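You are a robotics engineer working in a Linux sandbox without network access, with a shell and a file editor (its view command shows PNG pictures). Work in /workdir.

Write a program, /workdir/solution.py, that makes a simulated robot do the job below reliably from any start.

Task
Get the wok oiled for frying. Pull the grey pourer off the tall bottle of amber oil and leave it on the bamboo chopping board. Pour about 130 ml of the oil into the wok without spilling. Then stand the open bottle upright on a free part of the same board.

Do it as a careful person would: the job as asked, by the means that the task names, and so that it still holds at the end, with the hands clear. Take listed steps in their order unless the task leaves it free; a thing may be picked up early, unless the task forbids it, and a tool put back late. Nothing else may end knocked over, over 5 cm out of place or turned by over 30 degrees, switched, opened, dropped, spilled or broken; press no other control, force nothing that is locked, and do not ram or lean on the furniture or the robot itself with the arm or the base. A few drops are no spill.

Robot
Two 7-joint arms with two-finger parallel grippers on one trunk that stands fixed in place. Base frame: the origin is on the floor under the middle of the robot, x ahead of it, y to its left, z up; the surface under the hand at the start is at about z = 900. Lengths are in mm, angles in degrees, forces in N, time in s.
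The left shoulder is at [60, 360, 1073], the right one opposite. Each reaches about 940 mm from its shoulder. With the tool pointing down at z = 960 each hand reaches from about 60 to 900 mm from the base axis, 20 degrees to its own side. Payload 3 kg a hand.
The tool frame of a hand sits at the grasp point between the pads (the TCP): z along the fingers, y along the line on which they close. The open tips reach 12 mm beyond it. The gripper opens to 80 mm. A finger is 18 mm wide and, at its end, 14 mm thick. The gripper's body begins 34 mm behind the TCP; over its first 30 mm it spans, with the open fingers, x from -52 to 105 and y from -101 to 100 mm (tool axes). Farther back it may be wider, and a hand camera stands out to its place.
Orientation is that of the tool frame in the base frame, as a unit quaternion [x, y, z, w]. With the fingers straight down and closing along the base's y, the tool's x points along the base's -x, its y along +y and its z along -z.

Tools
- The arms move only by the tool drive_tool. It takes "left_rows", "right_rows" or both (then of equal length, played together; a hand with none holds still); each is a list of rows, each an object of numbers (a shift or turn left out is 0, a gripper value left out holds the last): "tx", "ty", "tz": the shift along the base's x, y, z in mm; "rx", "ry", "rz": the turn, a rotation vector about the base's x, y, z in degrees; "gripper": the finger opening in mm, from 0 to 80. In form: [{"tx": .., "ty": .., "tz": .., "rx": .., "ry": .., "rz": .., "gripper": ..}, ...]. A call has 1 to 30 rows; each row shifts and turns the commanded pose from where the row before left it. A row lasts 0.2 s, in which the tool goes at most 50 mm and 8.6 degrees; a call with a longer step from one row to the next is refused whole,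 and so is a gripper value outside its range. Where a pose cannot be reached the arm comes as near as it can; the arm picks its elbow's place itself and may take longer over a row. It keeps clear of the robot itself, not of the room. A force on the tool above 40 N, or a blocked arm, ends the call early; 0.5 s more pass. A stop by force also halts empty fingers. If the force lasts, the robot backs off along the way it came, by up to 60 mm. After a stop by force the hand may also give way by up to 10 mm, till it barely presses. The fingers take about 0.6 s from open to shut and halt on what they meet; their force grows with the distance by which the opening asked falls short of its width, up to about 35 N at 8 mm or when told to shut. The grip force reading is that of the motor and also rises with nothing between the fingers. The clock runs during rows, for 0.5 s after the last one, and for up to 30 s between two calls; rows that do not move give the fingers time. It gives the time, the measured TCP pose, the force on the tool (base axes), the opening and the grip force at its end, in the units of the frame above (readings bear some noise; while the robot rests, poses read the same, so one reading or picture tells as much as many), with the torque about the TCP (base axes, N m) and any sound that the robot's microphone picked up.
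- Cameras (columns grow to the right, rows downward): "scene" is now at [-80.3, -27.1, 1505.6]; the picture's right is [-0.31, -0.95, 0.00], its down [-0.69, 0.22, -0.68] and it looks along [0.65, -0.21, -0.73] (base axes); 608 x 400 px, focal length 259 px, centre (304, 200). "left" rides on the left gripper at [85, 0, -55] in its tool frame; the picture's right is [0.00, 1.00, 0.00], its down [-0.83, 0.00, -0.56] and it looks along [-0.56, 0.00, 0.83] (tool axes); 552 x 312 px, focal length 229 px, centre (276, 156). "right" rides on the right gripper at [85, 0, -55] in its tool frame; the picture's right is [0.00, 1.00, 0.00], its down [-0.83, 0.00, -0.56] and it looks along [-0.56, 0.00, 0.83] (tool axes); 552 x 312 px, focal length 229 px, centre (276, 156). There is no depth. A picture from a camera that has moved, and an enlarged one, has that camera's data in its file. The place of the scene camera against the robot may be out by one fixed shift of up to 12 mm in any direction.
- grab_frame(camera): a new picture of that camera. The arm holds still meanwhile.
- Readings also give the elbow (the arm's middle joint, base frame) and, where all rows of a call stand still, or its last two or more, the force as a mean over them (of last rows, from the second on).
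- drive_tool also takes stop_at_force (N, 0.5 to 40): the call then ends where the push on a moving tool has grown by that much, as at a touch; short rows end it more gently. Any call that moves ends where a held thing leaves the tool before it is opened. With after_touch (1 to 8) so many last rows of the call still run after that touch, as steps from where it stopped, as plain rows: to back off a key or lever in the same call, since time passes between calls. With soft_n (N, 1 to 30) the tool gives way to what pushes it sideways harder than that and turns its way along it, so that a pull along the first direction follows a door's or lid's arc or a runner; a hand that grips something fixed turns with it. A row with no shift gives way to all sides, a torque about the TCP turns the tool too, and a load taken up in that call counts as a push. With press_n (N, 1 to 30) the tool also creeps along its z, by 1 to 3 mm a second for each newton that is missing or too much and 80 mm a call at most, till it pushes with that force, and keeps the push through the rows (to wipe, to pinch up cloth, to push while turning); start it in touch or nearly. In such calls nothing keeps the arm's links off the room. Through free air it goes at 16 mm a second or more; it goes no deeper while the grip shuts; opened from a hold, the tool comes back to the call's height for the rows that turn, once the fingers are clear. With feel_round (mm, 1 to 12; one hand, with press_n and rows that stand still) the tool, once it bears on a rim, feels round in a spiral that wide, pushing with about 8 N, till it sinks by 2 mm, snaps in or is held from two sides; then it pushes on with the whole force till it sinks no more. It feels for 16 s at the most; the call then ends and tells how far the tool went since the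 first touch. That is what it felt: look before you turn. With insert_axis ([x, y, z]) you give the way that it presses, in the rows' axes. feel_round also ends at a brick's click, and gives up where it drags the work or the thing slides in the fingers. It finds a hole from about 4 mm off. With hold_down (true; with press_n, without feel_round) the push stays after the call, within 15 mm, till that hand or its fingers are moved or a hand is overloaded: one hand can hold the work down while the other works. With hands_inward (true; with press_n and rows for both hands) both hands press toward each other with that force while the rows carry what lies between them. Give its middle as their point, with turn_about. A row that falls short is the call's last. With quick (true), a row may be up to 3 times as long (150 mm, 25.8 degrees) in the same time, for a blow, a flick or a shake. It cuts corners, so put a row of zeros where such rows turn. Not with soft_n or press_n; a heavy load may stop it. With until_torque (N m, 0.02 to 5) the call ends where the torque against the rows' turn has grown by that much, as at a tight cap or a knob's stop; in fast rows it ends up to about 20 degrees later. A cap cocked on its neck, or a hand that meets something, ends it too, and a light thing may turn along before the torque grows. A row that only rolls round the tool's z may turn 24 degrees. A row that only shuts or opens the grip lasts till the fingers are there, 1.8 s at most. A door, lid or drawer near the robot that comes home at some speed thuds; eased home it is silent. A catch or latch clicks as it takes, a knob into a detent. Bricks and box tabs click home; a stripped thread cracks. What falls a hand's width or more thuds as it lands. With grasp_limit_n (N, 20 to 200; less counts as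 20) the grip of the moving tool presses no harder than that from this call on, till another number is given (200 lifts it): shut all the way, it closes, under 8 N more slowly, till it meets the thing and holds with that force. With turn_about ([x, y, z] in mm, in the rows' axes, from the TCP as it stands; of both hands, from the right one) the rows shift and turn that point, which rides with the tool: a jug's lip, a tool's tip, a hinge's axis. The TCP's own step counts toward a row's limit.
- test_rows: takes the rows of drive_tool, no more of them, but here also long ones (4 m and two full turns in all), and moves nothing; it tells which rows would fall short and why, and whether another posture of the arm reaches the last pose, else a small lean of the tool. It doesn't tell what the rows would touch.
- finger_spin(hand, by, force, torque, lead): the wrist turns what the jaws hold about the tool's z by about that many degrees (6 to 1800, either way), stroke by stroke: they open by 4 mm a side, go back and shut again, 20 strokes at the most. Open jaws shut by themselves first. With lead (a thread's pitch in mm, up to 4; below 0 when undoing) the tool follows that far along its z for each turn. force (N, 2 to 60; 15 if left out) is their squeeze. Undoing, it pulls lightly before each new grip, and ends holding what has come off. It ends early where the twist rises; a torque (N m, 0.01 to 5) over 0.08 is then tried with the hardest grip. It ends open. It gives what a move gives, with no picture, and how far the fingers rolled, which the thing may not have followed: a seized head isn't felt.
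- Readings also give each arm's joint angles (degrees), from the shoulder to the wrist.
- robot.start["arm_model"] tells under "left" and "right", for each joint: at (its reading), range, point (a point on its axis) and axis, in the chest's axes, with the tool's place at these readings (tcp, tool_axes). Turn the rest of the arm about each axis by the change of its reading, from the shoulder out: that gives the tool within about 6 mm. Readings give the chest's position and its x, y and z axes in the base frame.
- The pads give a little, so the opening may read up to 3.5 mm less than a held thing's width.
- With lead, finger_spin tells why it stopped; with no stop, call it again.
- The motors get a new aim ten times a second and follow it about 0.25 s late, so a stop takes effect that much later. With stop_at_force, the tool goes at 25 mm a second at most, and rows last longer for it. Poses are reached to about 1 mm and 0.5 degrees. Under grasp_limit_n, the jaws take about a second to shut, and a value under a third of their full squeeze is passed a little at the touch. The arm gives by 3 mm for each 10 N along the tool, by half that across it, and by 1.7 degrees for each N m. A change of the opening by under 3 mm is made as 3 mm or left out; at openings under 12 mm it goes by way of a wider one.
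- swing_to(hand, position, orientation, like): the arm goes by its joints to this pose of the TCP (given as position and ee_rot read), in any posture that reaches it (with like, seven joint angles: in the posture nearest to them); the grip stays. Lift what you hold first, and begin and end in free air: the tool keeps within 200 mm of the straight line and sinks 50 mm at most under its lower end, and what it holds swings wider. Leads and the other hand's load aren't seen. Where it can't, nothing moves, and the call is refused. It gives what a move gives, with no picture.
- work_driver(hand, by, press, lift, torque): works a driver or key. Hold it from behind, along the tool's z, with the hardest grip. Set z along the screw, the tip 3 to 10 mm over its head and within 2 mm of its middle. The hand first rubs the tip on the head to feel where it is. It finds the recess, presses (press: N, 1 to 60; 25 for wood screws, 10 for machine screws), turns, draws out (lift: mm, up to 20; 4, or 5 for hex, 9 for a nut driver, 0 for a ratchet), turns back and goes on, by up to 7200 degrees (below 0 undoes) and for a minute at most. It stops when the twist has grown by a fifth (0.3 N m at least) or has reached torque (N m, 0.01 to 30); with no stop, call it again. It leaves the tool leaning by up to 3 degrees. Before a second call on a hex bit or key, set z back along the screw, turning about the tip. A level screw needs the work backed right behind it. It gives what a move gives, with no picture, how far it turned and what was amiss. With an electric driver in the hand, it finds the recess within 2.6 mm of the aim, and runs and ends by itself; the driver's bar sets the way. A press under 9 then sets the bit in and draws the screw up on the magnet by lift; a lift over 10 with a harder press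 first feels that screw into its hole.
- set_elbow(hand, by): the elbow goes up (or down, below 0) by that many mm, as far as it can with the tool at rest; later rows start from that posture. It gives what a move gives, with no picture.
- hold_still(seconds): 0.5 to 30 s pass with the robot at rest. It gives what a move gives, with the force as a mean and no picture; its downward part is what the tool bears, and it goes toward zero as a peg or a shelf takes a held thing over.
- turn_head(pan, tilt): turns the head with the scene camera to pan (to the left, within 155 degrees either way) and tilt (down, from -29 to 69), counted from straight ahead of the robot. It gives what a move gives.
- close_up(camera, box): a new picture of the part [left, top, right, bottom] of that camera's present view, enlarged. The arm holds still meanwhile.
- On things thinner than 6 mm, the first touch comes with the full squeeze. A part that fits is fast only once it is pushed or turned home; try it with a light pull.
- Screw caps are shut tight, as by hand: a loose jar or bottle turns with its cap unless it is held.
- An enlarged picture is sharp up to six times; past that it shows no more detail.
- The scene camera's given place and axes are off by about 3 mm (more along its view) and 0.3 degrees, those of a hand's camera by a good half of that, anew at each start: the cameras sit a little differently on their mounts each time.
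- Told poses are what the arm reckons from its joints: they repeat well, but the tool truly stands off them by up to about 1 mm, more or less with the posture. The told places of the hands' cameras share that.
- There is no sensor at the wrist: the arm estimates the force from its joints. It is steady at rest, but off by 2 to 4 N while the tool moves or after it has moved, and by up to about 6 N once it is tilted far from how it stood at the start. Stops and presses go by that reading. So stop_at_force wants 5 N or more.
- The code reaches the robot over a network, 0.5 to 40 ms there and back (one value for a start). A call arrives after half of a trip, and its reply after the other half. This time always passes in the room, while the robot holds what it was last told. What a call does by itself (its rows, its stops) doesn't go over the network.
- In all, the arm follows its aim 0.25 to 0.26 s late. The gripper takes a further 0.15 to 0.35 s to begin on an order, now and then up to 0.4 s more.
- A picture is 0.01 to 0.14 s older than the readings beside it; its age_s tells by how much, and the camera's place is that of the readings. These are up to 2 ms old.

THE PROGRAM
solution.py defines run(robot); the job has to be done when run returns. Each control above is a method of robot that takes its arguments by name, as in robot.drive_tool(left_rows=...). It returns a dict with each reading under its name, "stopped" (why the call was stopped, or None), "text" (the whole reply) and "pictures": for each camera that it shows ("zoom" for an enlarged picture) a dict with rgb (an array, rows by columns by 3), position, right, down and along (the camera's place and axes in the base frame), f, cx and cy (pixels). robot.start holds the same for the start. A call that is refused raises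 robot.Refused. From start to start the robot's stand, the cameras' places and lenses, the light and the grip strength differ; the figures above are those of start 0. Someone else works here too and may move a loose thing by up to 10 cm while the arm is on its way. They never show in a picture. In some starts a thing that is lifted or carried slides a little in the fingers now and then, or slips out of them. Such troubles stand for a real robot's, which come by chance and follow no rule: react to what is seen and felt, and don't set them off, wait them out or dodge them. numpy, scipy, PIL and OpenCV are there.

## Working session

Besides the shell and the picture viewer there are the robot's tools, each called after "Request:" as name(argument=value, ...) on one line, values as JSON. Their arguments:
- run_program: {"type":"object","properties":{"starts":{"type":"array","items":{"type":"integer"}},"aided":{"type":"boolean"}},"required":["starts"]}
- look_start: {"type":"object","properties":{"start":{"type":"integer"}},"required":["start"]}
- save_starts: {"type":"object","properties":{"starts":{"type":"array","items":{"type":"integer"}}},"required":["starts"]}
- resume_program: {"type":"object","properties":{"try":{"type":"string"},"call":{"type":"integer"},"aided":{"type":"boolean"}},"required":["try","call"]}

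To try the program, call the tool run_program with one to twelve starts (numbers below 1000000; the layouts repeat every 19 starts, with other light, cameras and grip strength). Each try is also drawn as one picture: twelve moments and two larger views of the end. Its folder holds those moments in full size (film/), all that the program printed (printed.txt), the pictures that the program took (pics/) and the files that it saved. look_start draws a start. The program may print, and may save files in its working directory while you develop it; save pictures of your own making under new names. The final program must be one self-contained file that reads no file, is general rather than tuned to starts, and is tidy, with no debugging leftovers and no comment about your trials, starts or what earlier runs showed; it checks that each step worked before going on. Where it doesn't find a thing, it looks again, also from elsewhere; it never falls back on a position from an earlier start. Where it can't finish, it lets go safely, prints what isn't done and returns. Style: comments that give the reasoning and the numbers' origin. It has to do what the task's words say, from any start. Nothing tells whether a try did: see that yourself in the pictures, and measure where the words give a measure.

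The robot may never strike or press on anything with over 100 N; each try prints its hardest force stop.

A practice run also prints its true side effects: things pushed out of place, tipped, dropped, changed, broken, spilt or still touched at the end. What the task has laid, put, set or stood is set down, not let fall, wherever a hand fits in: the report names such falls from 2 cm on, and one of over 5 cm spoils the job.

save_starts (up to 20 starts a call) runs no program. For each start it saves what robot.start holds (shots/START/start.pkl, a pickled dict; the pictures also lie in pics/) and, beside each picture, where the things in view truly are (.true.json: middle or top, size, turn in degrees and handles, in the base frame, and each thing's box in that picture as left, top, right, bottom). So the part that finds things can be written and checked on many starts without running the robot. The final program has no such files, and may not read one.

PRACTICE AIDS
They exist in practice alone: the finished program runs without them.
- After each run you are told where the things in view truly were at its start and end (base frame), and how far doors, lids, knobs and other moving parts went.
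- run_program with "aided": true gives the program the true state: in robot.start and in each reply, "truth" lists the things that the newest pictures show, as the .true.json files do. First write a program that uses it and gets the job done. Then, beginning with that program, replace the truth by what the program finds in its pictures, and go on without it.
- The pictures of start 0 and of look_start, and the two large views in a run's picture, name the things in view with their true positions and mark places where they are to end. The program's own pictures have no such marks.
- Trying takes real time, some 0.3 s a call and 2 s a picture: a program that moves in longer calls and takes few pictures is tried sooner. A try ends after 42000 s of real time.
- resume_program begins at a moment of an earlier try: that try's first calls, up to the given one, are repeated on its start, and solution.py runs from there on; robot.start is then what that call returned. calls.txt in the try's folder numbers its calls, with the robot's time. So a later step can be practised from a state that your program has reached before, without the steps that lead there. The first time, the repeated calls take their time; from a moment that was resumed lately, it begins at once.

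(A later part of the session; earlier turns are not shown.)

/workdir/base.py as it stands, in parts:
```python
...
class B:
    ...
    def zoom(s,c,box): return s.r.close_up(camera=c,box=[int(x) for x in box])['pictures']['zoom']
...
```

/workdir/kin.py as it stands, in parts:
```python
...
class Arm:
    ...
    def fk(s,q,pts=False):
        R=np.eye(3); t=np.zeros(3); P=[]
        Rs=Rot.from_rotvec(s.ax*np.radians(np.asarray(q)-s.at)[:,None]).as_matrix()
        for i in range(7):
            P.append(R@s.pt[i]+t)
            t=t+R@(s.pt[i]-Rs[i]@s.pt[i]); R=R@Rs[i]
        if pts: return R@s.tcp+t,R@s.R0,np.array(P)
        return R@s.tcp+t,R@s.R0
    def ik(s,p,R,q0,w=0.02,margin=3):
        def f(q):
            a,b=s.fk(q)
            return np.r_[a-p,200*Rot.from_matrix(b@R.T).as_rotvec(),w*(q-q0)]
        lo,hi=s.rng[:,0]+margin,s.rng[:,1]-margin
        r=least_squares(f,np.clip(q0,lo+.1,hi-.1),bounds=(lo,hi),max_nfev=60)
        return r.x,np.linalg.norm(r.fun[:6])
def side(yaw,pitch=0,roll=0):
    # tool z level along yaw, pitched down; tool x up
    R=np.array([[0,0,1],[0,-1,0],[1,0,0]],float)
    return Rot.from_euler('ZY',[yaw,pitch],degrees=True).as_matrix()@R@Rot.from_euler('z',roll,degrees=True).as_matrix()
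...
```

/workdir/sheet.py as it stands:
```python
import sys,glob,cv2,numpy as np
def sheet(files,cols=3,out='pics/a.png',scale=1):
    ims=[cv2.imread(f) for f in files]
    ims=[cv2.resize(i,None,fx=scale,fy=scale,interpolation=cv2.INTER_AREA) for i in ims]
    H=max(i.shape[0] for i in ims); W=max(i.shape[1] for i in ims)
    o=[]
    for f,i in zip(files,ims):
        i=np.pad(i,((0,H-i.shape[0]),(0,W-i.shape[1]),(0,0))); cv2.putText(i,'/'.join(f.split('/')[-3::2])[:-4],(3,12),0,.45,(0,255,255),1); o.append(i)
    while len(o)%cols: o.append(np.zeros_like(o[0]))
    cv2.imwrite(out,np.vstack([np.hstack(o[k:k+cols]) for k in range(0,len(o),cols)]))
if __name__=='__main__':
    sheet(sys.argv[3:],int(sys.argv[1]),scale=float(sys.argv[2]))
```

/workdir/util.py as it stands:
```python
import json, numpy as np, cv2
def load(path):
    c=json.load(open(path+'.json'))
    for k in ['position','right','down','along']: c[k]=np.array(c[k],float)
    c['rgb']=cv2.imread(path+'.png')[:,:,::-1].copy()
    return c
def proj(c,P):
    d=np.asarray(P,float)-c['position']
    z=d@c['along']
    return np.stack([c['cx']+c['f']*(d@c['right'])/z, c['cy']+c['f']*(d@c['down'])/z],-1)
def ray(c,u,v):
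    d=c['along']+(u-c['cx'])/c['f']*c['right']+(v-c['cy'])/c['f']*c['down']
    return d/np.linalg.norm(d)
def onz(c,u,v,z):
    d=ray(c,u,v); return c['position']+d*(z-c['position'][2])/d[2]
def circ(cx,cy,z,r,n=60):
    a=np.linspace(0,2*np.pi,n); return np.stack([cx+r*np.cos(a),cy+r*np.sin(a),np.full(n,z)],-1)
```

Request:
run_program(starts=[1,2,3,4,5,6], aided=true)

```text
start 1: the program ran to its end; ended at 134 s after 123 calls; force stops 0; side effects: none; picture: runs/007_start1/film.png
truly, at the start (base frame, mm): oil bottle middle [790.0, 50.0, 1013.0], turned -90.0 degrees; wok middle [440.0, -321.0, 1016.0], turned -148.0 degrees; bamboo chopping board middle [730.0, 360.0, 909.0], turned -90.0 degrees; pourer lid middle [790.0, 45.0, 1156.0], turned to -0.0 degrees (shut 0.0, open 75.0); oil pourer middle [790.0, 50.0, 1140.0], turned -90.0 degrees; dial middle [610.0, -15.0, 948.0], turned to 0.0 degrees (shut 0.0, open 355.0); carrot stick middle [658.0, 323.0, 929.0], turned 20.0 degrees; carrot stick middle [681.0, 334.0, 932.0], turned 26.0 degrees; carrot stick middle [677.0, 342.0, 931.0], turned 22.0 degrees; carrot stick middle [662.0, 337.0, 924.0], turned -5.0 degrees; carrot stick middle [674.0, 371.0, 931.0], turned -12.0 degrees; carrot stick middle [678.0, 378.0, 931.0], turned -13.0 degrees; carrot stick middle [667.0, 356.0, 924.0], turned -15.0 degrees; carrot stick middle [672.0, 348.0, 925.0], turned -11.0 degrees; carrot stick middle [673.0, 342.0, 926.0], turned -10.0 degrees; carrot stick middle [674.0, 324.0, 925.0], turned -4.0 degrees
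truly, at the end (base frame, mm): oil bottle middle [636.0, 209.0, 1031.0], turned -76.0 degrees; wok middle [440.0, -321.0, 1016.0], turned -148.0 degrees; bamboo chopping board middle [730.0, 360.0, 909.0], turned -90.0 degrees; dip dish middle [610.0, 75.0, 920.0], turned -90.0 degrees; dial middle [610.0, -15.0, 948.0], turned to 0.0 degrees (shut 0.0, open 355.0); kitchen timer middle [610.0, -15.0, 917.0], turned -90.0 degrees; carrot stick middle [658.0, 323.0, 929.0], turned 20.0 degrees; carrot stick middle [670.0, 313.0, 920.0], turned 2.0 degrees; carrot stick middle [674.0, 324.0, 925.0], turned -4.0 degrees; carrot stick middle [672.0, 319.0, 920.0], turned -2.0 degrees; carrot stick middle [681.0, 334.0, 932.0], turned 26.0 degrees; carrot stick middle [662.0, 337.0, 924.0], turned -5.0 degrees; carrot stick middle [674.0, 330.0, 925.0], turned -6.0 degrees; carrot stick middle [670.0, 328.0, 920.0], turned -3.0 degrees; carrot stick middle [696.0, 303.0, 920.0], turned 23.0 degrees; carrot stick middle [677.0, 342.0, 931.0], turned 22.0 degrees
truly, parts that move: pourer lid turns from 0 (shut) to 75 (open) degrees: -0 at the start, -0 to -0 on the way, -0 at the end; dial turns from 0 (shut) to 355 (open) degrees: 0 at the start, 0 to 0 on the way, 0 at the end
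bottle [ 790.   50. 1013.]
grip 13.2 oil bottle in tool [ 7.9 -0.4  0.4] tilt 3 yaw -90.0 g 63.4
lift 14.8 oil bottle in tool [ 7.8 -0.1  0.5] tilt 5 yaw -90.0 g 63.6
carry 17.9 oil bottle in tool [ 8.7 -0.3  0.1] tilt 5 yaw -90.0 g 63.6
STOP stopped in row 7 (right hand): the force on the tool changed by as much as was asked; the commanded pose now lies on the row's line, as far along as the tool got
down 20.9 oil bottle in tool [ 8.4 -0.8  0.2] tilt 5 yaw -90.0 g 63.6
regrip 24.7 oil bottle in tool [ 8.7 -0.1 -2.7] tilt 2 yaw -87.0 g 63.6
['heard: pop']
 40.5 left [488.6, 134.1, 1160.3] F [1.9, 0.2, -1.7] T [0.2, 0.05, -0.08] g 26.3 31.9 [26, -14, 1, 121, 0, 73, -63]
pulled 41.4 oil pourer in tool [-0.1  0.4 -0.4] tilt 1 yaw -87.0 g 26.3
carry 44.5 oil pourer in tool [-0.1  0.   0.5] tilt 1 yaw -87.0 g 26.3
low 46.8 oil pourer in tool [-0.2 -0.2 -0.1] tilt 1 yaw -87.0 g 26.3
STOP stopped in row 7 (left hand): the force on the tool changed by as much as was asked; the commanded pose now lies on the row's line, as far along as the tool got
{'name': 'oil pourer', 'centre': [750.0, 534.0, 931.0], 'size': [28.0, 28.0, 26.0], 'yaw': -87.0, 'tilt': 0, 'foot_top_z': [918.0, 944.0]}
lift2 56.0 oil bottle in tool [ 9.5 -0.3 -2.7] tilt 2 yaw -87.0 g 63.6
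wok 59.2 oil bottle in tool [ 9.2 -0.4 -2.7] tilt 1 yaw -112.0 g 63.6
W 65.7 61.9 66.0 [-1.45, -1.44, -1.44, -1.42]
W 68.8 66.8 70.8 [-0.01, -0.03, -0.05, -0.07]
W 71.8 71.6 75.6 [-0.26, -0.26, -0.27, -0.27]
W 74.9 76.4 80.5 [0.15, 0.19, 0.21, 0.23]
W 82.5 81.4 106.8 [-0.67, -0.68, -0.72, -0.71, -0.71, -0.71, -0.69, -0.67, -0.68, -0.69, -0.71, -0.72, -0.71, -0.69, -0.69, -0.71, -0.68, -0.68, -0.69, -0.71, -0.69, -0.68, -0.67, -0.67, -0.66]
poured 109.5 oil bottle in tool [ 9.1 -0.6 -3. ] tilt 1 yaw -112.0 g 63.6
STOP stopped in row 10 (right hand): the force on the tool changed by as much as was asked; the commanded pose now lies on the row's line, as far along as the tool got
down 117.0 oil bottle in tool [ 9.4 -0.3 -2.3] tilt 2 yaw -87.0 g 63.6
STOP stopped in row 7 (right hand): the force on the tool changed by as much as was asked; the commanded pose now lies on the row's line, as far along as the tool got
board 128.3 oil bottle in tool [ 6.1 -0.2 -2.4] tilt 3 yaw -76.0 g 63.4

start 2: the program ran to its end; ended at 18 s after 18 calls; force stops 0; side effects: none; picture: runs/007_start2/film.png
truly, at the start (base frame, mm): oil bottle middle [840.0, 50.0, 1013.0], turned -90.0 degrees; wok middle [490.0, -321.0, 1016.0], turned -148.0 degrees; bamboo chopping board middle [780.0, 360.0, 909.0], turned -90.0 degrees; pourer lid middle [840.0, 45.0, 1156.0], turned to -0.0 degrees (shut 0.0, open 75.0); oil pourer middle [840.0, 50.0, 1140.0], turned -90.0 degrees; carrot stick middle [708.0, 323.0, 929.0], turned 20.0 degrees; dip dish middle [660.0, 75.0, 920.0], turned -90.0 degrees; carrot stick middle [730.0, 334.0, 932.0], turned 26.0 degrees; carrot stick middle [712.0, 337.0, 924.0], turned -5.0 degrees; carrot stick middle [720.0, 313.0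, 920.0], turned 2.0 degrees; carrot stick middle [727.0, 342.0, 931.0], turned 22.0 degrees; carrot stick middle [724.0, 324.0, 925.0], turned -4.0 degrees; carrot stick middle [722.0, 319.0, 920.0], turned -2.0 degrees; carrot stick middle [723.0, 342.0, 926.0], turned -10.0 degrees; carrot stick middle [722.0, 348.0, 925.0], turned -11.0 degrees; carrot stick middle [717.0, 356.0, 924.0], turned -15.0 degrees
truly, at the end (base frame, mm): oil bottle middle [840.0, 50.0, 1013.0], turned -90.0 degrees; wok middle [484.0, -321.0, 1016.0], turned -155.0 degrees; bamboo chopping board middle [780.0, 360.0, 909.0], turned -90.0 degrees; dip dish middle [660.0, 75.0, 920.0], turned -90.0 degrees; dial middle [660.0, -15.0, 948.0], turned to 0.0 degrees (shut 0.0, open 355.0); kitchen timer middle [660.0, -15.0, 917.0], turned -90.0 degrees; carrot stick middle [708.0, 323.0, 929.0], turned 20.0 degrees; carrot stick middle [720.0, 313.0, 920.0], turned 2.0 degrees; carrot stick middle [722.0, 319.0, 920.0], turned -2.0 degrees; carrot stick middle [724.0, 324.0, 925.0], turned -4.0 degrees; carrot stick middle [712.0, 337.0, 924.0], turned -5.0 degrees; carrot stick middle [724.0, 330.0, 925.0], turned -6.0 degrees; teaspoon middle [745.0, 20.0, 907.0], turned -86.0 degrees; carrot stick middle [746.0, 303.0, 920.0], turned 23.0 degrees; carrot stick middle [730.0, 334.0, 932.0], turned 26.0 degrees; carrot stick middle [697.0, 356.0, 920.0], turned -12.0 degrees
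truly, parts that move: pourer lid turns from 0 (shut) to 75 (open) degrees: -0 at the start, -0 to -0 on the way, -0 at the end; dial turns from 0 (shut) to 355 (open) degrees: 0 at the start, 0 to 0 on the way, 0 at the end
bottle [ 840.   50. 1013.]
STOP stopped in row 4 (right hand): the arm was blocked; the commanded pose is now the measured one
STOP stopped in row 1 (right hand): the arm was blocked; the commanded pose is now the measured one
STOP stopped in row 4 (right hand): the arm was blocked; the commanded pose is now the measured one
grip 14.0 oil bottle in tool [-6.6  2.2 45.5] tilt 0 yaw -90.0 g 0.0
lift 15.5 oil bottle in tool [-80.6   2.7  51.6] tilt 0 yaw -90.0 g 0.0
carry 18.2 oil bottle in tool [-40.8  90.4 305.9] tilt 0 yaw -90.0 g 0.0
LOST {'name': 'oil bottle', 'centre': [840.0, 50.0, 1013.0], 'size': [64.0, 63.0, 226.0], 'yaw': -90.0, 'tilt': 0, 'foot_top_z': [900.0, 1126.0]}

start 3: the program ran to its end; ended at 122 s after 108 calls; force stops 0; side effects: none; picture: runs/007_start3/film.png
truly, at the start (base frame, mm): oil bottle middle [790.0, 0.0, 1013.0], turned -90.0 degrees; wok middle [440.0, -371.0, 1016.0], turned -148.0 degrees; bamboo chopping board middle [730.0, 310.0, 909.0], turned -90.0 degrees; pourer lid middle [790.0, -5.0, 1156.0], turned to -0.0 degrees (shut 0.0, open 75.0); oil pourer middle [790.0, 0.0, 1140.0], turned -90.0 degrees; carrot stick middle [658.0, 273.0, 929.0], turned 20.0 degrees; carrot stick middle [680.0, 284.0, 932.0], turned 26.0 degrees; carrot stick middle [677.0, 292.0, 931.0], turned 22.0 degrees; carrot stick middle [662.0, 287.0, 924.0], turned -5.0 degrees; carrot stick middle [674.0, 274.0, 925.0], turned -4.0 degrees; carrot stick middle [674.0, 280.0, 925.0], turned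 -6.0 degrees; carrot stick middle [670.0, 263.0, 920.0], turned 2.0 degrees; carrot stick middle [673.0, 292.0, 926.0], turned -10.0 degrees; carrot stick middle [672.0, 298.0, 925.0], turned -11.0 degrees; carrot stick middle [672.0, 269.0, 920.0], turned -2.0 degrees; carrot stick middle [667.0, 306.0, 924.0], turned -15.0 degrees
truly, at the end (base frame, mm): oil bottle middle [646.0, 160.0, 1031.0], turned -80.0 degrees; wok middle [440.0, -371.0, 1016.0], turned -148.0 degrees; bamboo chopping board middle [730.0, 310.0, 909.0], turned -90.0 degrees; dip dish middle [610.0, 25.0, 920.0], turned -90.0 degrees; dial middle [610.0, -65.0, 948.0], turned to 0.0 degrees (shut 0.0, open 355.0); kitchen timer middle [610.0, -65.0, 917.0], turned -90.0 degrees; carrot stick middle [658.0, 273.0, 929.0], turned 20.0 degrees; carrot stick middle [670.0, 263.0, 920.0], turned 2.0 degrees; carrot stick middle [674.0, 274.0, 925.0], turned -4.0 degrees; carrot stick middle [672.0, 269.0, 920.0], turned -2.0 degrees; carrot stick middle [680.0, 284.0, 932.0], turned 26.0 degrees; carrot stick middle [662.0, 287.0, 924.0], turned -5.0 degrees; carrot stick middle [674.0, 280.0, 925.0], turned -6.0 degrees; carrot stick middle [670.0, 278.0, 920.0], turned -3.0 degrees; carrot stick middle [696.0, 253.0, 920.0], turned 23.0 degrees; carrot stick middle [677.0, 292.0, 931.0], turned 22.0 degrees
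truly, parts that move: pourer lid turns from 0 (shut) to 75 (open) degrees: -0 at the start, -0 to -0 on the way, -0 at the end; dial turns from 0 (shut) to 355 (open) degrees: 0 at the start, 0 to 0 on the way, 0 at the end
bottle [ 790.    0. 1013.]
grip 14.0 oil bottle in tool [ 7.1 -0.3  0.8] tilt 0 yaw -90.0 g 63.5
lift 15.5 oil bottle in tool [8.  0.4 0.6] tilt 0 yaw -90.0 g 63.5
carry 18.7 oil bottle in tool [ 7.6 -0.1  0.4] tilt 0 yaw -90.0 g 63.5
STOP stopped in row 7 (right hand): the force on the tool changed by as much as was asked; the commanded pose now lies on the row's line, as far along as the tool got
down 21.8 oil bottle in tool [ 7.2 -0.1  0.7] tilt 0 yaw -90.0 g 63.5
regrip 25.5 oil bottle in tool [8.5 0.1 0.8] tilt 0 yaw -90.0 g 63.5
['heard: pop']
 42.4 left [491.1, 89.3, 1160.5] F [-0.8, 0.6, -1.0] T [0.07, -0.03, -0.49] g 26.2 33.5 [31, -9, 1, 116, 0, 74, -58]
pulled 43.4 oil pourer in tool [-0.3 -0.2  0.5] tilt 0 yaw -90.0 g 26.2
carry 46.3 oil pourer in tool [-0.5  0.1  0.4] tilt 0 yaw -90.0 g 26.2
low 48.7 oil pourer in tool [0.5 0.6 0.9] tilt 1 yaw -90.0 g 26.2
STOP stopped in row 8 (left hand): the force on the tool changed by as much as was asked; the commanded pose now lies on the row's line, as far along as the tool got
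{'name': 'oil pourer', 'centre': [751.0, 485.0, 931.0], 'size': [28.0, 28.0, 26.0], 'yaw': -90.0, 'tilt': 0, 'foot_top_z': [918.0, 944.0]}
lift2 58.2 oil bottle in tool [ 8.5 -0.1  0.8] tilt 0 yaw -90.0 g 63.5
wok 61.4 oil bottle in tool [8.3 0.3 0.2] tilt 0 yaw -115.0 g 63.5
W 65.6 64.1 68.2 [-2.34, -1.66, -1.7, -1.69]
W 73.5 69.2 94.9 [-0.63, -0.64, -0.63, -0.62, -0.61, -0.63, -0.64, -0.65, -0.68, -0.68, -0.67, -0.67, -0.69, -0.69, -0.7, -0.69, -0.69, -0.69, -0.7, -0.7, -0.72, -0.71, -0.72, -0.72, -0.73]
poured 97.5 oil bottle in tool [ 8.3 -0.5  0.5] tilt 0 yaw -115.0 g 63.5
STOP stopped in row 9 (right hand): the force on the tool changed by as much as was asked; the commanded pose now lies on the row's line, as far along as the tool got
down 105.0 oil bottle in tool [8.6 0.2 0.6] tilt 0 yaw -90.0 g 63.5
STOP stopped in row 8 (right hand): the force on the tool changed by as much as was asked; the commanded pose now lies on the row's line, as far along as the tool got
board 116.7 oil bottle in tool [8.5 0.5 1.1] tilt 0 yaw -80.0 g 63.5

start 4: the program ran to its end; ended at 162 s after 148 calls; force stops 0; side effects: none; picture: runs/007_start4/film.png
truly, at the start (base frame, mm): oil bottle middle [840.0, -50.0, 1013.0], turned -90.0 degrees; wok middle [490.0, -421.0, 1016.0], turned -148.0 degrees; bamboo chopping board middle [780.0, 260.0, 909.0], turned -90.0 degrees; pourer lid middle [840.0, -55.0, 1156.0], turned to -0.0 degrees (shut 0.0, open 75.0); oil pourer middle [840.0, -50.0, 1140.0], turned -90.0 degrees; dial middle [660.0, -115.0, 948.0], turned to 0.0 degrees (shut 0.0, open 355.0); bottle cap middle [880.0, -135.0, 1053.0], turned -100.0 degrees; kitchen timer middle [660.0, -115.0, 917.0], turned -90.0 degrees; wooden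 spatula middle [775.0, -205.0, 906.0], turned 1.0 degrees; teaspoon middle [745.0, -80.0, 907.0], turned -86.0 degrees; soy sauce bottle middle [880.0, -135.0, 979.0], turned -100.0 degrees
truly, at the end (base frame, mm): oil bottle middle [690.0, 110.0, 1031.0], turned -75.0 degrees; wok middle [490.0, -421.0, 1016.0], turned -148.0 degrees; bamboo chopping board middle [780.0, 260.0, 909.0], turned -90.0 degrees; dip dish middle [660.0, -25.0, 920.0], turned -90.0 degrees; dial middle [660.0, -115.0, 948.0], turned to 0.0 degrees (shut 0.0, open 355.0); kitchen timer middle [660.0, -115.0, 917.0], turned -90.0 degrees; carrot stick middle [708.0, 223.0, 929.0], turned 20.0 degrees; carrot stick middle [720.0, 213.0, 920.0], turned 2.0 degrees; carrot stick middle [724.0, 224.0, 925.0], turned -4.0 degrees; carrot stick middle [722.0, 219.0, 920.0], turned -2.0 degrees; carrot stick middle [731.0, 234.0, 932.0], turned 26.0 degrees; carrot stick middle [712.0, 237.0, 924.0], turned -5.0 degrees; carrot stick middle [724.0, 230.0, 925.0], turned -6.0 degrees; carrot stick middle [720.0, 228.0, 920.0], turned -3.0 degrees; carrot stick middle [746.0, 203.0, 920.0], turned 23.0 degrees; carrot stick middle [727.0, 242.0, 931.0], turned 22.0 degrees
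truly, parts that move: pourer lid turns from 0 (shut) to 75 (open) degrees: -0 at the start, -0 to -0 on the way, -0 at the end; dial turns from 0 (shut) to 355 (open) degrees: 0 at the start, 0 to 0 on the way, 0 at the end
bottle [ 840.  -50. 1013.]
grip 14.2 oil bottle in tool [ 8.1 -0.1  1.1] tilt 0 yaw -90.0 g 63.5
lift 15.7 oil bottle in tool [8.9 0.2 1.2] tilt 0 yaw -90.0 g 63.5
carry 18.9 oil bottle in tool [ 3.4 -0.1  1.6] tilt 0 yaw -90.0 g 63.5
STOP stopped in row 6 (right hand): the force on the tool changed by as much as was asked; the commanded pose now lies on the row's line, as far along as the tool got
down 21.8 oil bottle in tool [ 3.7 -0.2  1.6] tilt 0 yaw -90.0 g 63.5
regrip 25.5 oil bottle in tool [8.1 0.  0.3] tilt 0 yaw -90.0 g 63.5
['heard: pop']
 41.3 left [540.9, 39.6, 1160.4] F [0.0, -3.0, 0.9] T [0.37, 0.08, -0.18] g 25.9 44.3 [31, 3, 3, 102, 0, 75, -56]
pulled 42.2 oil pourer in tool [ 0.5 -1.2  0.2] tilt 0 yaw -90.0 g 25.9
carry 45.4 oil pourer in tool [ 0.3 -0.5  1.1] tilt 0 yaw -89.0 g 25.9
low 48.1 oil pourer in tool [-0.7 -0.4  0.8] tilt 0 yaw -89.0 g 25.9
STOP stopped in row 8 (left hand): the force on the tool changed by as much as was asked; the commanded pose now lies on the row's line, as far along as the tool got
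{'name': 'oil pourer', 'centre': [800.0, 434.0, 931.0], 'size': [28.0, 28.0, 26.0], 'yaw': -89.0, 'tilt': 0, 'foot_top_z': [918.0, 944.0]}
lift2 58.5 oil bottle in tool [ 8.2 -0.1  0.2] tilt 0 yaw -90.0 g 63.5
wok 61.6 oil bottle in tool [8.3 0.1 0.2] tilt 0 yaw -115.0 g 63.5
W 65.4 64.4 68.5 [-3.49, -3.5, -3.5, -3.51]
W 68.6 69.2 73.3 [-2.4, -2.38, -2.38, -2.38]
W 71.6 74.1 78.2 [-3.07, -3.08, -3.06, -3.04]
W 74.6 79.0 83.1 [-3.45, -3.46, -3.46, -3.45]
W 77.4 83.8 87.9 [-3.32, -3.31, -3.32, -3.3]
W 80.5 88.6 92.7 [-3.18, -3.17, -3.19, -3.19]
W 83.4 93.5 97.6 [-1.69, -1.68, -1.69, -1.69]
W 86.6 98.3 102.4 [-2.77, -2.78, -2.78, -2.77]
W 89.5 103.1 107.2 [-2.02, -1.97, -1.94, -1.89]
W 97.3 108.1 133.8 [-3.5, -3.21, -3.05, -2.93, -2.85, -2.83, -2.79, -2.76, -2.73, -2.71, -2.7, -2.69, -2.68, -2.68, -2.7, -2.69, -2.67, -2.68, -2.69, -2.64, -2.63, -2.63, -2.65, -2.62, -2.61]
poured 136.9 oil bottle in tool [ 7.2 -0.4  2.8] tilt 1 yaw -111.0 g 63.2
STOP stopped in row 6 (right hand): the force on the tool changed by as much as was asked; the commanded pose now lies on the row's line, as far along as the tool got
down 143.7 oil bottle in tool [ 1.1 -0.2  3. ] tilt 4 yaw -85.0 g 63.2
STOP stopped in row 6 (right hand): the force on the tool changed by as much as was asked; the commanded pose now lies on the row's line, as far along as the tool got
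board 156.8 oil bottle in tool [ 1.6 -0.5  3.5] tilt 4 yaw -75.0 g 63.2

start 5: the program ran to its end; ended at 149 s after 138 calls; force stops 0; side effects: none; picture: runs/007_start5/film.png
truly, at the start (base frame, mm): oil bottle middle [790.0, 50.0, 1013.0], turned -90.0 degrees; wok middle [440.0, -321.0, 1016.0], turned -148.0 degrees; bamboo chopping board middle [730.0, 360.0, 909.0], turned -90.0 degrees
truly, at the end (base frame, mm): oil bottle middle [644.0, 210.0, 1031.0], turned -80.0 degrees; wok middle [440.0, -321.0, 1016.0], turned -148.0 degrees; bamboo chopping board middle [730.0, 360.0, 909.0], turned -90.0 degrees; dip dish middle [610.0, 75.0, 920.0], turned -90.0 degrees; dial middle [610.0, -15.0, 948.0], turned to 0.0 degrees (shut 0.0, open 355.0); kitchen timer middle [610.0, -15.0, 917.0], turned -90.0 degrees; carrot stick middle [658.0, 323.0, 929.0], turned 20.0 degrees; carrot stick middle [670.0, 313.0, 920.0], turned 2.0 degrees; carrot stick middle [674.0, 324.0, 925.0], turned -4.0 degrees; carrot stick middle [672.0, 319.0, 920.0], turned -2.0 degrees; carrot stick middle [681.0, 334.0, 932.0], turned 26.0 degrees; carrot stick middle [662.0, 337.0, 924.0], turned -5.0 degrees; carrot stick middle [674.0, 330.0, 925.0], turned -6.0 degrees; carrot stick middle [670.0, 328.0, 920.0], turned -3.0 degrees; carrot stick middle [696.0, 303.0, 920.0], turned 23.0 degrees; carrot stick middle [677.0, 342.0, 931.0], turned 22.0 degrees
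truly, parts that move: dial turns from 0 (shut) to 355 (open) degrees: 0 at the start, 0 to 0 on the way, 0 at the end; pourer lid turns from 0 (shut) to 75 (open) degrees: -0 at the start, -0 to -0 on the way, -0 at the end
bottle [ 790.   50. 1013.]
grip 13.3 oil bottle in tool [ 7.1  0.2 -0.5] tilt 2 yaw -90.0 g 63.6
lift 15.1 oil bottle in tool [ 6.6 -0.2 -0.3] tilt 3 yaw -90.0 g 63.6
carry 18.2 oil bottle in tool [ 7.  -0.2  0.1] tilt 3 yaw -90.0 g 63.6
STOP stopped in row 7 (right hand): the force on the tool changed by as much as was asked; the commanded pose now lies on the row's line, as far along as the tool got
down 21.3 oil bottle in tool [ 6.7  0.2 -0.8] tilt 3 yaw -90.0 g 63.6
regrip 25.4 oil bottle in tool [ 8.1 -0.4 -1.8] tilt 0 yaw -90.0 g 63.6
['heard: pop']
 40.8 left [484.3, 140.3, 1159.9] F [-0.3, -0.7, -0.3] T [0.04, 0.04, -0.15] g 26.2 35.9 [28, -15, -1, 122, 0, 73, -62]
pulled 41.7 oil pourer in tool [0.  0.3 1.1] tilt 0 yaw -90.0 g 26.2
carry 44.8 oil pourer in tool [-0.1  0.   1. ] tilt 0 yaw -90.0 g 26.2
low 47.2 oil pourer in tool [-0.5 -0.6  0.5] tilt 0 yaw -90.0 g 26.2
STOP stopped in row 8 (left hand): the force on the tool changed by as much as was asked; the commanded pose now lies on the row's line, as far along as the tool got
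{'name': 'oil pourer', 'centre': [750.0, 535.0, 931.0], 'size': [28.0, 28.0, 26.0], 'yaw': -90.0, 'tilt': 0, 'foot_top_z': [918.0, 944.0]}
lift2 56.7 oil bottle in tool [ 7.9 -0.2 -2.2] tilt 0 yaw -90.0 g 63.6
wok 59.9 oil bottle in tool [ 8.1  0.6 -2.3] tilt 0 yaw -115.0 g 63.6
W 65.5 62.6 66.7 [-8.55, -8.54, -8.51, -8.51]
W 68.8 67.5 71.6 [-9.34, -9.53, -9.54, -9.52]
W 71.6 72.3 76.4 [-10.91, -10.92, -10.91, -10.91]
W 74.8 77.1 81.2 [-9.31, -9.3, -9.31, -9.28]
W 77.7 81.9 86.0 [-11.37, -11.4, -11.41, -11.41]
W 80.7 86.7 90.8 [-10.73, -10.73, -10.75, -10.74]
W 83.6 91.5 95.6 [-7.83, -7.62, -7.61, -7.6]
W 91.6 96.5 122.1 [-9.14, -9.0, -8.89, -8.81, -8.76, -8.69, -8.66, -8.62, -8.6, -8.61, -8.56, -8.55, -8.53, -8.5, -8.48, -8.47, -8.48, -8.5, -8.47, -8.46, -8.46, -8.42, -8.4, -8.41, -8.4]
poured 125.0 oil bottle in tool [ 7.9  0.1 -2.1] tilt 1 yaw -114.0 g 63.4
STOP stopped in row 9 (right hand): the force on the tool changed by as much as was asked; the commanded pose now lies on the row's line, as far along as the tool got
down 132.4 oil bottle in tool [ 8.   0.2 -2.7] tilt 0 yaw -90.0 g 63.4
STOP stopped in row 8 (right hand): the force on the tool changed by as much as was asked; the commanded pose now lies on the row's line, as far along as the tool got
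board 144.1 oil bottle in tool [ 8.2  0.3 -2.3] tilt 0 yaw -80.0 g 63.4

start 6: the program ran to its end; ended at 19 s after 18 calls; force stops 1, the hardest at 40 N; side effects: none; picture: runs/007_start6/film.png
truly, at the start (base frame, mm): oil bottle middle [840.0, 50.0, 1013.0], turned -90.0 degrees; wok middle [490.0, -321.0, 1016.0], turned -148.0 degrees; bamboo chopping board middle [780.0, 360.0, 909.0], turned -90.0 degrees; pourer lid middle [840.0, 45.0, 1156.0], turned to -0.0 degrees (shut 0.0, open 75.0); oil pourer middle [840.0, 50.0, 1140.0], turned -90.0 degrees
truly, at the end (base frame, mm): oil bottle middle [843.0, 53.0, 1013.0], turned -94.0 degrees; wok middle [483.0, -321.0, 1016.0], turned -155.0 degrees; bamboo chopping board middle [780.0, 360.0, 909.0], turned -90.0 degrees; dip dish middle [660.0, 75.0, 920.0], turned -90.0 degrees; dial middle [660.0, -15.0, 948.0], turned to 0.0 degrees (shut 0.0, open 355.0); kitchen timer middle [660.0, -15.0, 917.0], turned -90.0 degrees; carrot stick middle [708.0, 323.0, 929.0], turned 20.0 degrees; carrot stick middle [720.0, 313.0, 920.0], turned 2.0 degrees; carrot stick middle [722.0, 319.0, 920.0], turned -2.0 degrees; carrot stick middle [724.0, 324.0, 925.0], turned -4.0 degrees; carrot stick middle [712.0, 337.0, 924.0], turned -5.0 degrees; teaspoon middle [745.0, 20.0, 907.0], turned -86.0 degrees; carrot stick middle [724.0, 330.0, 925.0], turned -6.0 degrees; carrot stick middle [746.0, 303.0, 920.0], turned 23.0 degrees; carrot stick middle [730.0, 334.0, 932.0], turned 26.0 degrees; carrot stick middle [697.0, 356.0, 920.0], turned -12.0 degrees
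truly, parts that move: pourer lid turns from 0 (shut) to 75 (open) degrees: -0 at the start, -0 to -0 on the way, -0 at the end; dial turns from 0 (shut) to 355 (open) degrees: 0 at the start, 0 to 0 on the way, 0 at the end
bottle [ 840.   50. 1013.]
STOP stopped in row 4 (right hand): the force on the tool passed its limit at 40 N (the readings are from after the stop); the commanded pose is now the measured one
STOP stopped in row 1 (right hand): the arm was blocked (forearm on something outside); the commanded pose is now the measured one
STOP stopped in row 5 (right hand): the arm was blocked (forearm on something outside); the commanded pose is now the measured one
MOVED wok [488.0, -322.0, 1016.0] [483.0, -321.0, 1016.0] 14.7
grip 14.7 oil bottle in tool [-6.7 -1.8 44.8] tilt 0 yaw -94.0 g 0.0
lift 16.2 oil bottle in tool [-81.7  -1.6  50.7] tilt 0 yaw -94.0 g 0.0
carry 19.2 oil bottle in tool [-40.5  85.5 307.3] tilt 0 yaw -94.0 g 0.0
LOST {'name': 'oil bottle', 'centre': [843.0, 53.0, 1013.0], 'size': [64.0, 63.0, 226.0], 'yaw': -94.0, 'tilt': 0, 'foot_top_z': [900.0, 1126.0]}
```

```bash
cd /workdir; cat >> kin.py <<'E'
def spheres(A,q):
    p,R,P=A.fk(q,True)
    Rj=np.eye(3); ax=[]
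    Rs=Rot.from_rotvec(A.ax*np.radians(np.asarray(q)-A.at)[:,None]).as_matrix()
    for i in range(7): ax.append(Rj@A.ax[i]); Rj=Rj@Rs[i]
    W=P[4]; f=ax[4]*np.sign(ax[4]@(W-P[3])); bul=ax[5]*(1 if A.side=='right' else -1)
    out=[]
    def cap(a,b,ra,rb,n=6):
        for t in np.linspace(0,1,n): out.append([*(a+(b-a)*t),ra+(rb-ra)*t])
    cap(P[0],P[3],65,65); cap(P[3],W-260*f,65,58); cap(W-260*f,W-130*f+80*bul,55,35); cap(W-130*f+80*bul,W+80*bul,35,50); cap(W+80*bul,W-10*bul,50,50)
    z=R[:,2]; cap(p-250*z,p-110*z,47,45)
    for y in (-70,0,70): out.append([*(p-65*z+y*R[:,1]),35])
    return np.array(out)
def wokpts(w):
    a=np.linspace(0,2*np.pi,72); rim=np.stack([w[0]+160*np.cos(a),w[1]+160*np.sin(a),np.full(72,1037)],1)
    d=np.array([np.cos(np.radians(32)),np.sin(np.radians(32))])
    h=[[*(np.array(w)-d*s),1045+(s-160)*.17] for s in np.arange(160,370,15)]
    return np.vstack([rim,h,[[*(np.array(w)+d*195),1065]]])
def clear(A,q,w):
    s=spheres(A,q); d=np.linalg.norm(s[:,None,:3]-wokpts(w)[None],axis=2).min(1)-s[:,3]
    return round(d.min()), round((s[6:,2]-s[6:,3]).min())
E
python3 -c "
from kin import *
Rr=Arm('right');L=Arm('left')
def best(A,p,R,q0,w,tag=''):
    q,e=A.ik(np.array(p,float),R,np.array(q0,float),w=0.02); print(tag,np.round(p),round(e,1),'wok,low',clear(A,q,w),np.round(q).astype(int)); return q
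q0=[23,36,5,90,-137,45,-35]
LAY=[(0,0),(-50,100),(0,100),(-50,50)]
print('right pick')
for o in LAY:
    w=np.array([560,-390])+o
    best(Rr,[840+o[0]-55,-50+o[1],1015],side(0,5),q0,w); best(Rr,[840+o[0],-50+o[1],1005],side(0,5),q0,w)
print('station, board')
for o in LAY:
    w=np.array([560,-390])+o
    for p,yaw in [([540,40,1005],0),([500,80,1005],10),([695,110,1023],10),([760,110,1023],15)]:
        best(Rr,np.array(p)+[*o,0],side(yaw,5),q0,w,yaw)
print('left pick')
q0=[15,50,15,70,135,25,25]
for p in [(840,-50),(790,50),(880,-20),(900,50),(740,-120),(700,50),(500,80),(450,180)]:
  for yaw in (-45,-55,-65):
    best(L,[*p,1005],side(yaw,5),q0,(560,-390),yaw)
"
```

```text
right pick
 [ 785  -50 1015] 0.0 wok,low (22, 980) [  23   33    5   97 -139   44  -32]
 [ 840  -50 1005] 0.0 wok,low (20, 970) [  21   43    5   83 -139   39  -35]
 [ 735   50 1015] 0.0 wok,low (10, 980) [  30   35    9   96 -129   51  -40]
 [ 790   50 1005] 0.0 wok,low (4, 970) [  28   43    8   83 -130   46  -43]
 [ 785   50 1015] 0.0 wok,low (6, 980) [  28   42    8   85 -129   46  -43]
 [ 840   50 1005] 0.0 wok,low (-8, 970) [  25   52    9   68 -128   41  -49]
 [ 735    0 1015] 0.0 wok,low (19, 980) [  27   30    7  103 -134   50  -35]
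 [ 790    0 1005] 0.0 wok,low (17, 970) [  25   39    6   90 -135   45  -37]
station, board
0 [ 540   40 1005] 0.0 wok,low (177, 970) [  36   15   16  130 -121   67  -33]
10 [ 500   80 1005] 0.0 wok,low (193, 970) [  38   13   18  132 -127   64  -30]
10 [ 695  110 1023] 0.0 wok,low (134, 988) [  32   33   11   97 -135   47  -38]
15 [ 760  110 1023] 0.0 wok,low (109, 988) [  28   42   10   82 -143   37  -36]
0 [ 490  140 1005] 0.0 wok,low (125, 970) [  44   23   21  119 -113   75  -39]
10 [ 450  180 1005] 0.0 wok,low (125, 970) [  45   22   22  120 -119   71  -38]
10 [ 645  210 1023] 0.0 wok,low (110, 988) [  39   40   15   89 -126   54  -47]
15 [ 710  210 1023] 0.0 wok,low (80, 988) [  36   47   13   75 -132   42  -47]
0 [ 540  140 1005] 0.0 wok,low (166, 970) [  42   26   18  114 -116   71  -40]
10 [ 500  180 1005] 0.0 wok,low (166, 970) [  43   25   20  115 -122   67  -39]
10 [ 695  210 1023] 0.0 wok,low (107, 986) [  37   46   14   78 -127   49  -50]
15 [ 760  210 1023] 0.0 wok,low (69, 980) [  34   56   13   60 -130   36  -53]
0 [ 490   90 1005] 0.0 wok,low (160, 970) [  41   17   20  128 -115   73  -36]
10 [ 450  130 1005] 0.0 wok,low (160, 970) [  43   16   22  129 -120   70  -34]
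10 [ 645  160 1023] 0.0 wok,low (124, 988) [  36   33   14   98 -130   53  -41]
15 [ 710  160 1023] 0.0 wok,low (99, 988) [  33   40   11   86 -137   42  -40]
left pick
-45 [ 840  -50 1005] 0.0 wok,low (190, 970) [ 17  53  16  65 135  24  27]
-55 [ 840  -50 1005] 0.0 wok,low (205, 970) [ 16  53  14  66 118  33  42]
-65 [ 840  -50 1005] 0.0 wok,low (221, 970) [ 17  55   9  64 107  44  53]
-45 [ 790   50 1005] 0.0 wok,low (263, 970) [  7  36  16  95 138  38  23]
-55 [ 790   50 1005] 0.0 wok,low (279, 970) [  5  37  16  94 122  44  34]
-65 [ 790   50 1005] 0.0 wok,low (296, 970) [  5  39  12  91 109  52  43]
-45 [ 880  -20 1005] 0.0 wok,low (236, 970) [ 17  59  13  56 125  24  39]
-55 [ 880  -20 1005] 0.0 wok,low (251, 970) [ 17  59   8  56 112  35  52]
-65 [ 880  -20 1005] 0.0 wok,low (266, 970) [ 18  62   2  52 104  47  62]
-45 [ 900   50 1005] 0.0 wok,low (306, 970) [ 12  56  11  61 120  30  44]
-55 [ 900   50 1005] 0.0 wok,low (321, 970) [ 12  58   6  59 109  41  54]
-65 [ 900   50 1005] 0.0 wok,low (337, 970) [ 13  62   1  52 102  53  63]
-45 [ 740 -120 1005] 0.0 wok,low (87, 970) [ 23  42  14  83 159  29   8]
-55 [ 740 -120 1005] 0.0 wok,low (103, 970) [ 18  43  20  83 137  31  22]
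-65 [ 740 -120 1005] 0.0 wok,low (120, 970) [ 16  44  20  83 120  37  35]
-45 [ 700   50 1005] 0.0 wok,low (245, 970) [  8  23  15 115 147  45  17]
-55 [ 700   50 1005] 0.0 wok,low (261, 970) [  4  24  16 114 131  49  26]
-65 [ 700   50 1005] 0.0 wok,low (278, 970) [  3  27  15 111 117  55  33]
-45 [ 500   80 1005] 0.0 wok,low (298, 970) [ 15  -5  13 154 159  56  12]
-55 [ 500   80 1005] 0.0 wok,low (313, 970) [ 13  -4  11 153 143  60  19]
-65 [ 500   80 1005] 0.0 wok,low (327, 970) [ 10  -1   9 150 128  65  24]
-45 [ 450  180 1005] 0.0 wok,low (408, 970) [-97  58  98 161 147  28 -33]
-55 [ 450  180 1005] 0.0 wok,low (424, 970) [  9 -16  -1 167 127  66  23]
-65 [ 450  180 1005] 0.0 wok,low (438, 970) [-94  69  99 159  99  12   7]
```

```bash
cd /workdir; python3 -c "
import glob,cv2,numpy as np
rows=[]
for k in (0,1):
    ims=[]
    for s in (1,3,4,5):
        f=sorted(glob.glob(f'runs/007_start{s}/pics/*zoom.png'))[k]; i=cv2.imread(f)[::-1,::-1][:,176:376]
        ims.append(cv2.resize(i,None,fx=2,fy=2,interpolation=cv2.INTER_CUBIC))
    rows.append(np.hstack(ims))
cv2.imwrite('pics/a.png',np.vstack(rows))
"; ls runs/007_start4/pics/*.png | xargs -n1 basename | tr '\n' ' '
```

```text
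000_left.png 000_right.png 000_scene.png 006_right.png 008_right.png 010_right.png 012_right.png 016_right.png 018_right.png 021_right.png 024_right.png 026_right.png 030_right.png 034_left.png 035_zoom.png 039_left.png 041_left.png 043_left.png 048_left.png 050_left.png 053_left.png 058_left.png 062_right.png 064_right.png 149_right.png 154_right.png 157_left.png 158_zoom.png 166_right.png 170_right.png 172_right.png 173_scene.png 
```

View /workdir/pics/a.png

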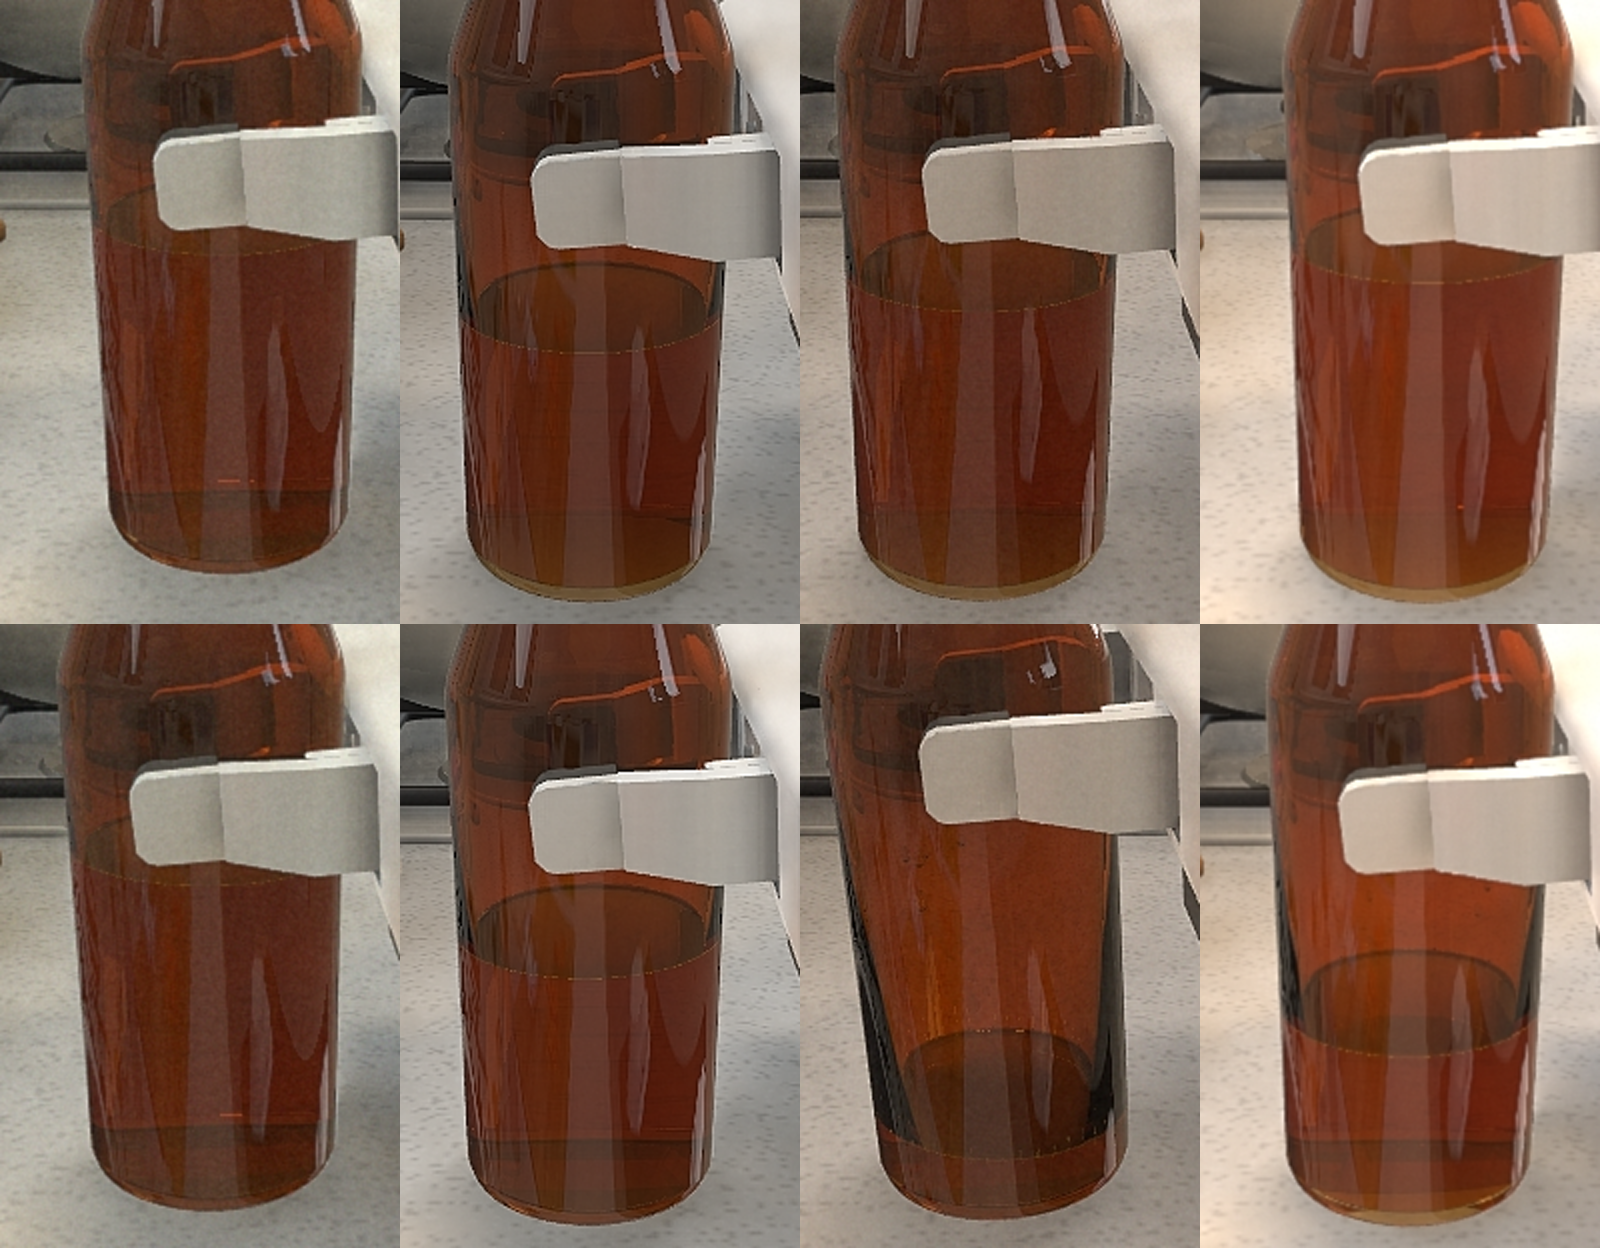

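```bash
cd /workdir; cat > cstat.py <<'E'
from util import *
import glob,json
def wb(rgb):
    x=rgb.reshape(-1,3).astype(float)+1; l=x.mean(1); s=(x.max(1)-x.min(1))/x.max(1)
    k=(s<.3)&(l>np.percentile(l,55))&(x.max(1)<250); return np.median(x[k],0)
def samp(c,P):
    p=proj(c,P).astype(np.float32); return cv2.remap(c['rgb'],p[None,:,0]-.5,p[None,:,1]-.5,cv2.INTER_LINEAR)[0].astype(float)
B={1:(790,50),2:(840,50),3:(790,0),4:(840,-50),5:(790,50),6:(840,50)}
for s,(x,y) in B.items():
    c=load(sorted(glob.glob(f'runs/007_start{s}/pics/*right.png'))[2][:-4]); w=wb(c['rgb']); o=[]
    for n,z,r in [('ring',1082,16),('slv',1095,15),('neck',1118,14),('shoulder',1050,24),('body',960,32),('base',915,32)]:
        a=np.linspace(-.9,.9,15); P=np.stack([x-r*np.cos(a),y+r*np.sin(a),np.full(15,z)],1)
        o.append(n+str((np.median(samp(c,P),0)/w).round(2)))
    for n,P in [('wood',[x,y+140,918]),('carrot',[x-115,y+300,930])]:
        o.append(n+str((np.median(samp(c,np.array(P)+np.random.randn(30,3)*[6,6,0]),0)/w).round(2)))
    print(s,w,*o)
E
python3 cstat.py | sed 's/  */ /g'
python3 sheet.py 4 .8 runs/007_start4/pics/{000_left,034_left,039_left,041_left,050_left,053_left,058_left,064_right,166_right,170_right,172_right,173_scene}.png
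```

```text
1 [173. 164. 148.] ring[0.87 0.28 0.2 ] slv[0.23 0.2 0.18] neck[0.61 0.6 0.61] shoulder[0.61 0.3 0.18] body[0.51 0.4 0.39] base[0.71 0.57 0.52] wood[0.49 0.5 0.51] carrot[0. 0. 0.]
2 [179. 165. 152.] ring[0.84 0.31 0.21] slv[0.23 0.18 0.18] neck[0.62 0.61 0.63] shoulder[0.64 0.31 0.18] body[0.57 0.43 0.4 ] base[0.8 0.71 0.7 ] wood[0.33 0.32 0.32] carrot[0. 0. 0.]
3 [190. 178. 166.] ring[0.97 0.26 0.18] slv[0.24 0.21 0.19] neck[0.64 0.63 0.66] shoulder[0.64 0.32 0.19] body[0.54 0.43 0.4 ] base[0.75 0.61 0.57] wood[0.25 0.25 0.25] carrot[0. 0. 0.]
4 [174. 170. 161.] ring[0.89 0.29 0.2 ] slv[0.23 0.2 0.19] neck[0.63 0.63 0.65] shoulder[0.61 0.29 0.18] body[0.51 0.4 0.37] base[0.7 0.58 0.52] wood[0.36 0.36 0.37] carrot[0. 0. 0.]
5 [208. 197. 181.] ring[0.99 0.3 0.22] slv[0.25 0.2 0.19] neck[0.62 0.62 0.64] shoulder[0.66 0.32 0.2 ] body[0.56 0.43 0.41] base[0.76 0.61 0.56] wood[0.3 0.29 0.3 ] carrot[0. 0. 0.]
6 [153. 147. 138.] ring[0.86 0.27 0.18] slv[0.22 0.18 0.17] neck[0.6 0.59 0.61] shoulder[0.63 0.31 0.18] body[0.54 0.42 0.41] base[0.76 0.61 0.55] wood[0.34 0.34 0.35] carrot[0. 0. 0.]
```

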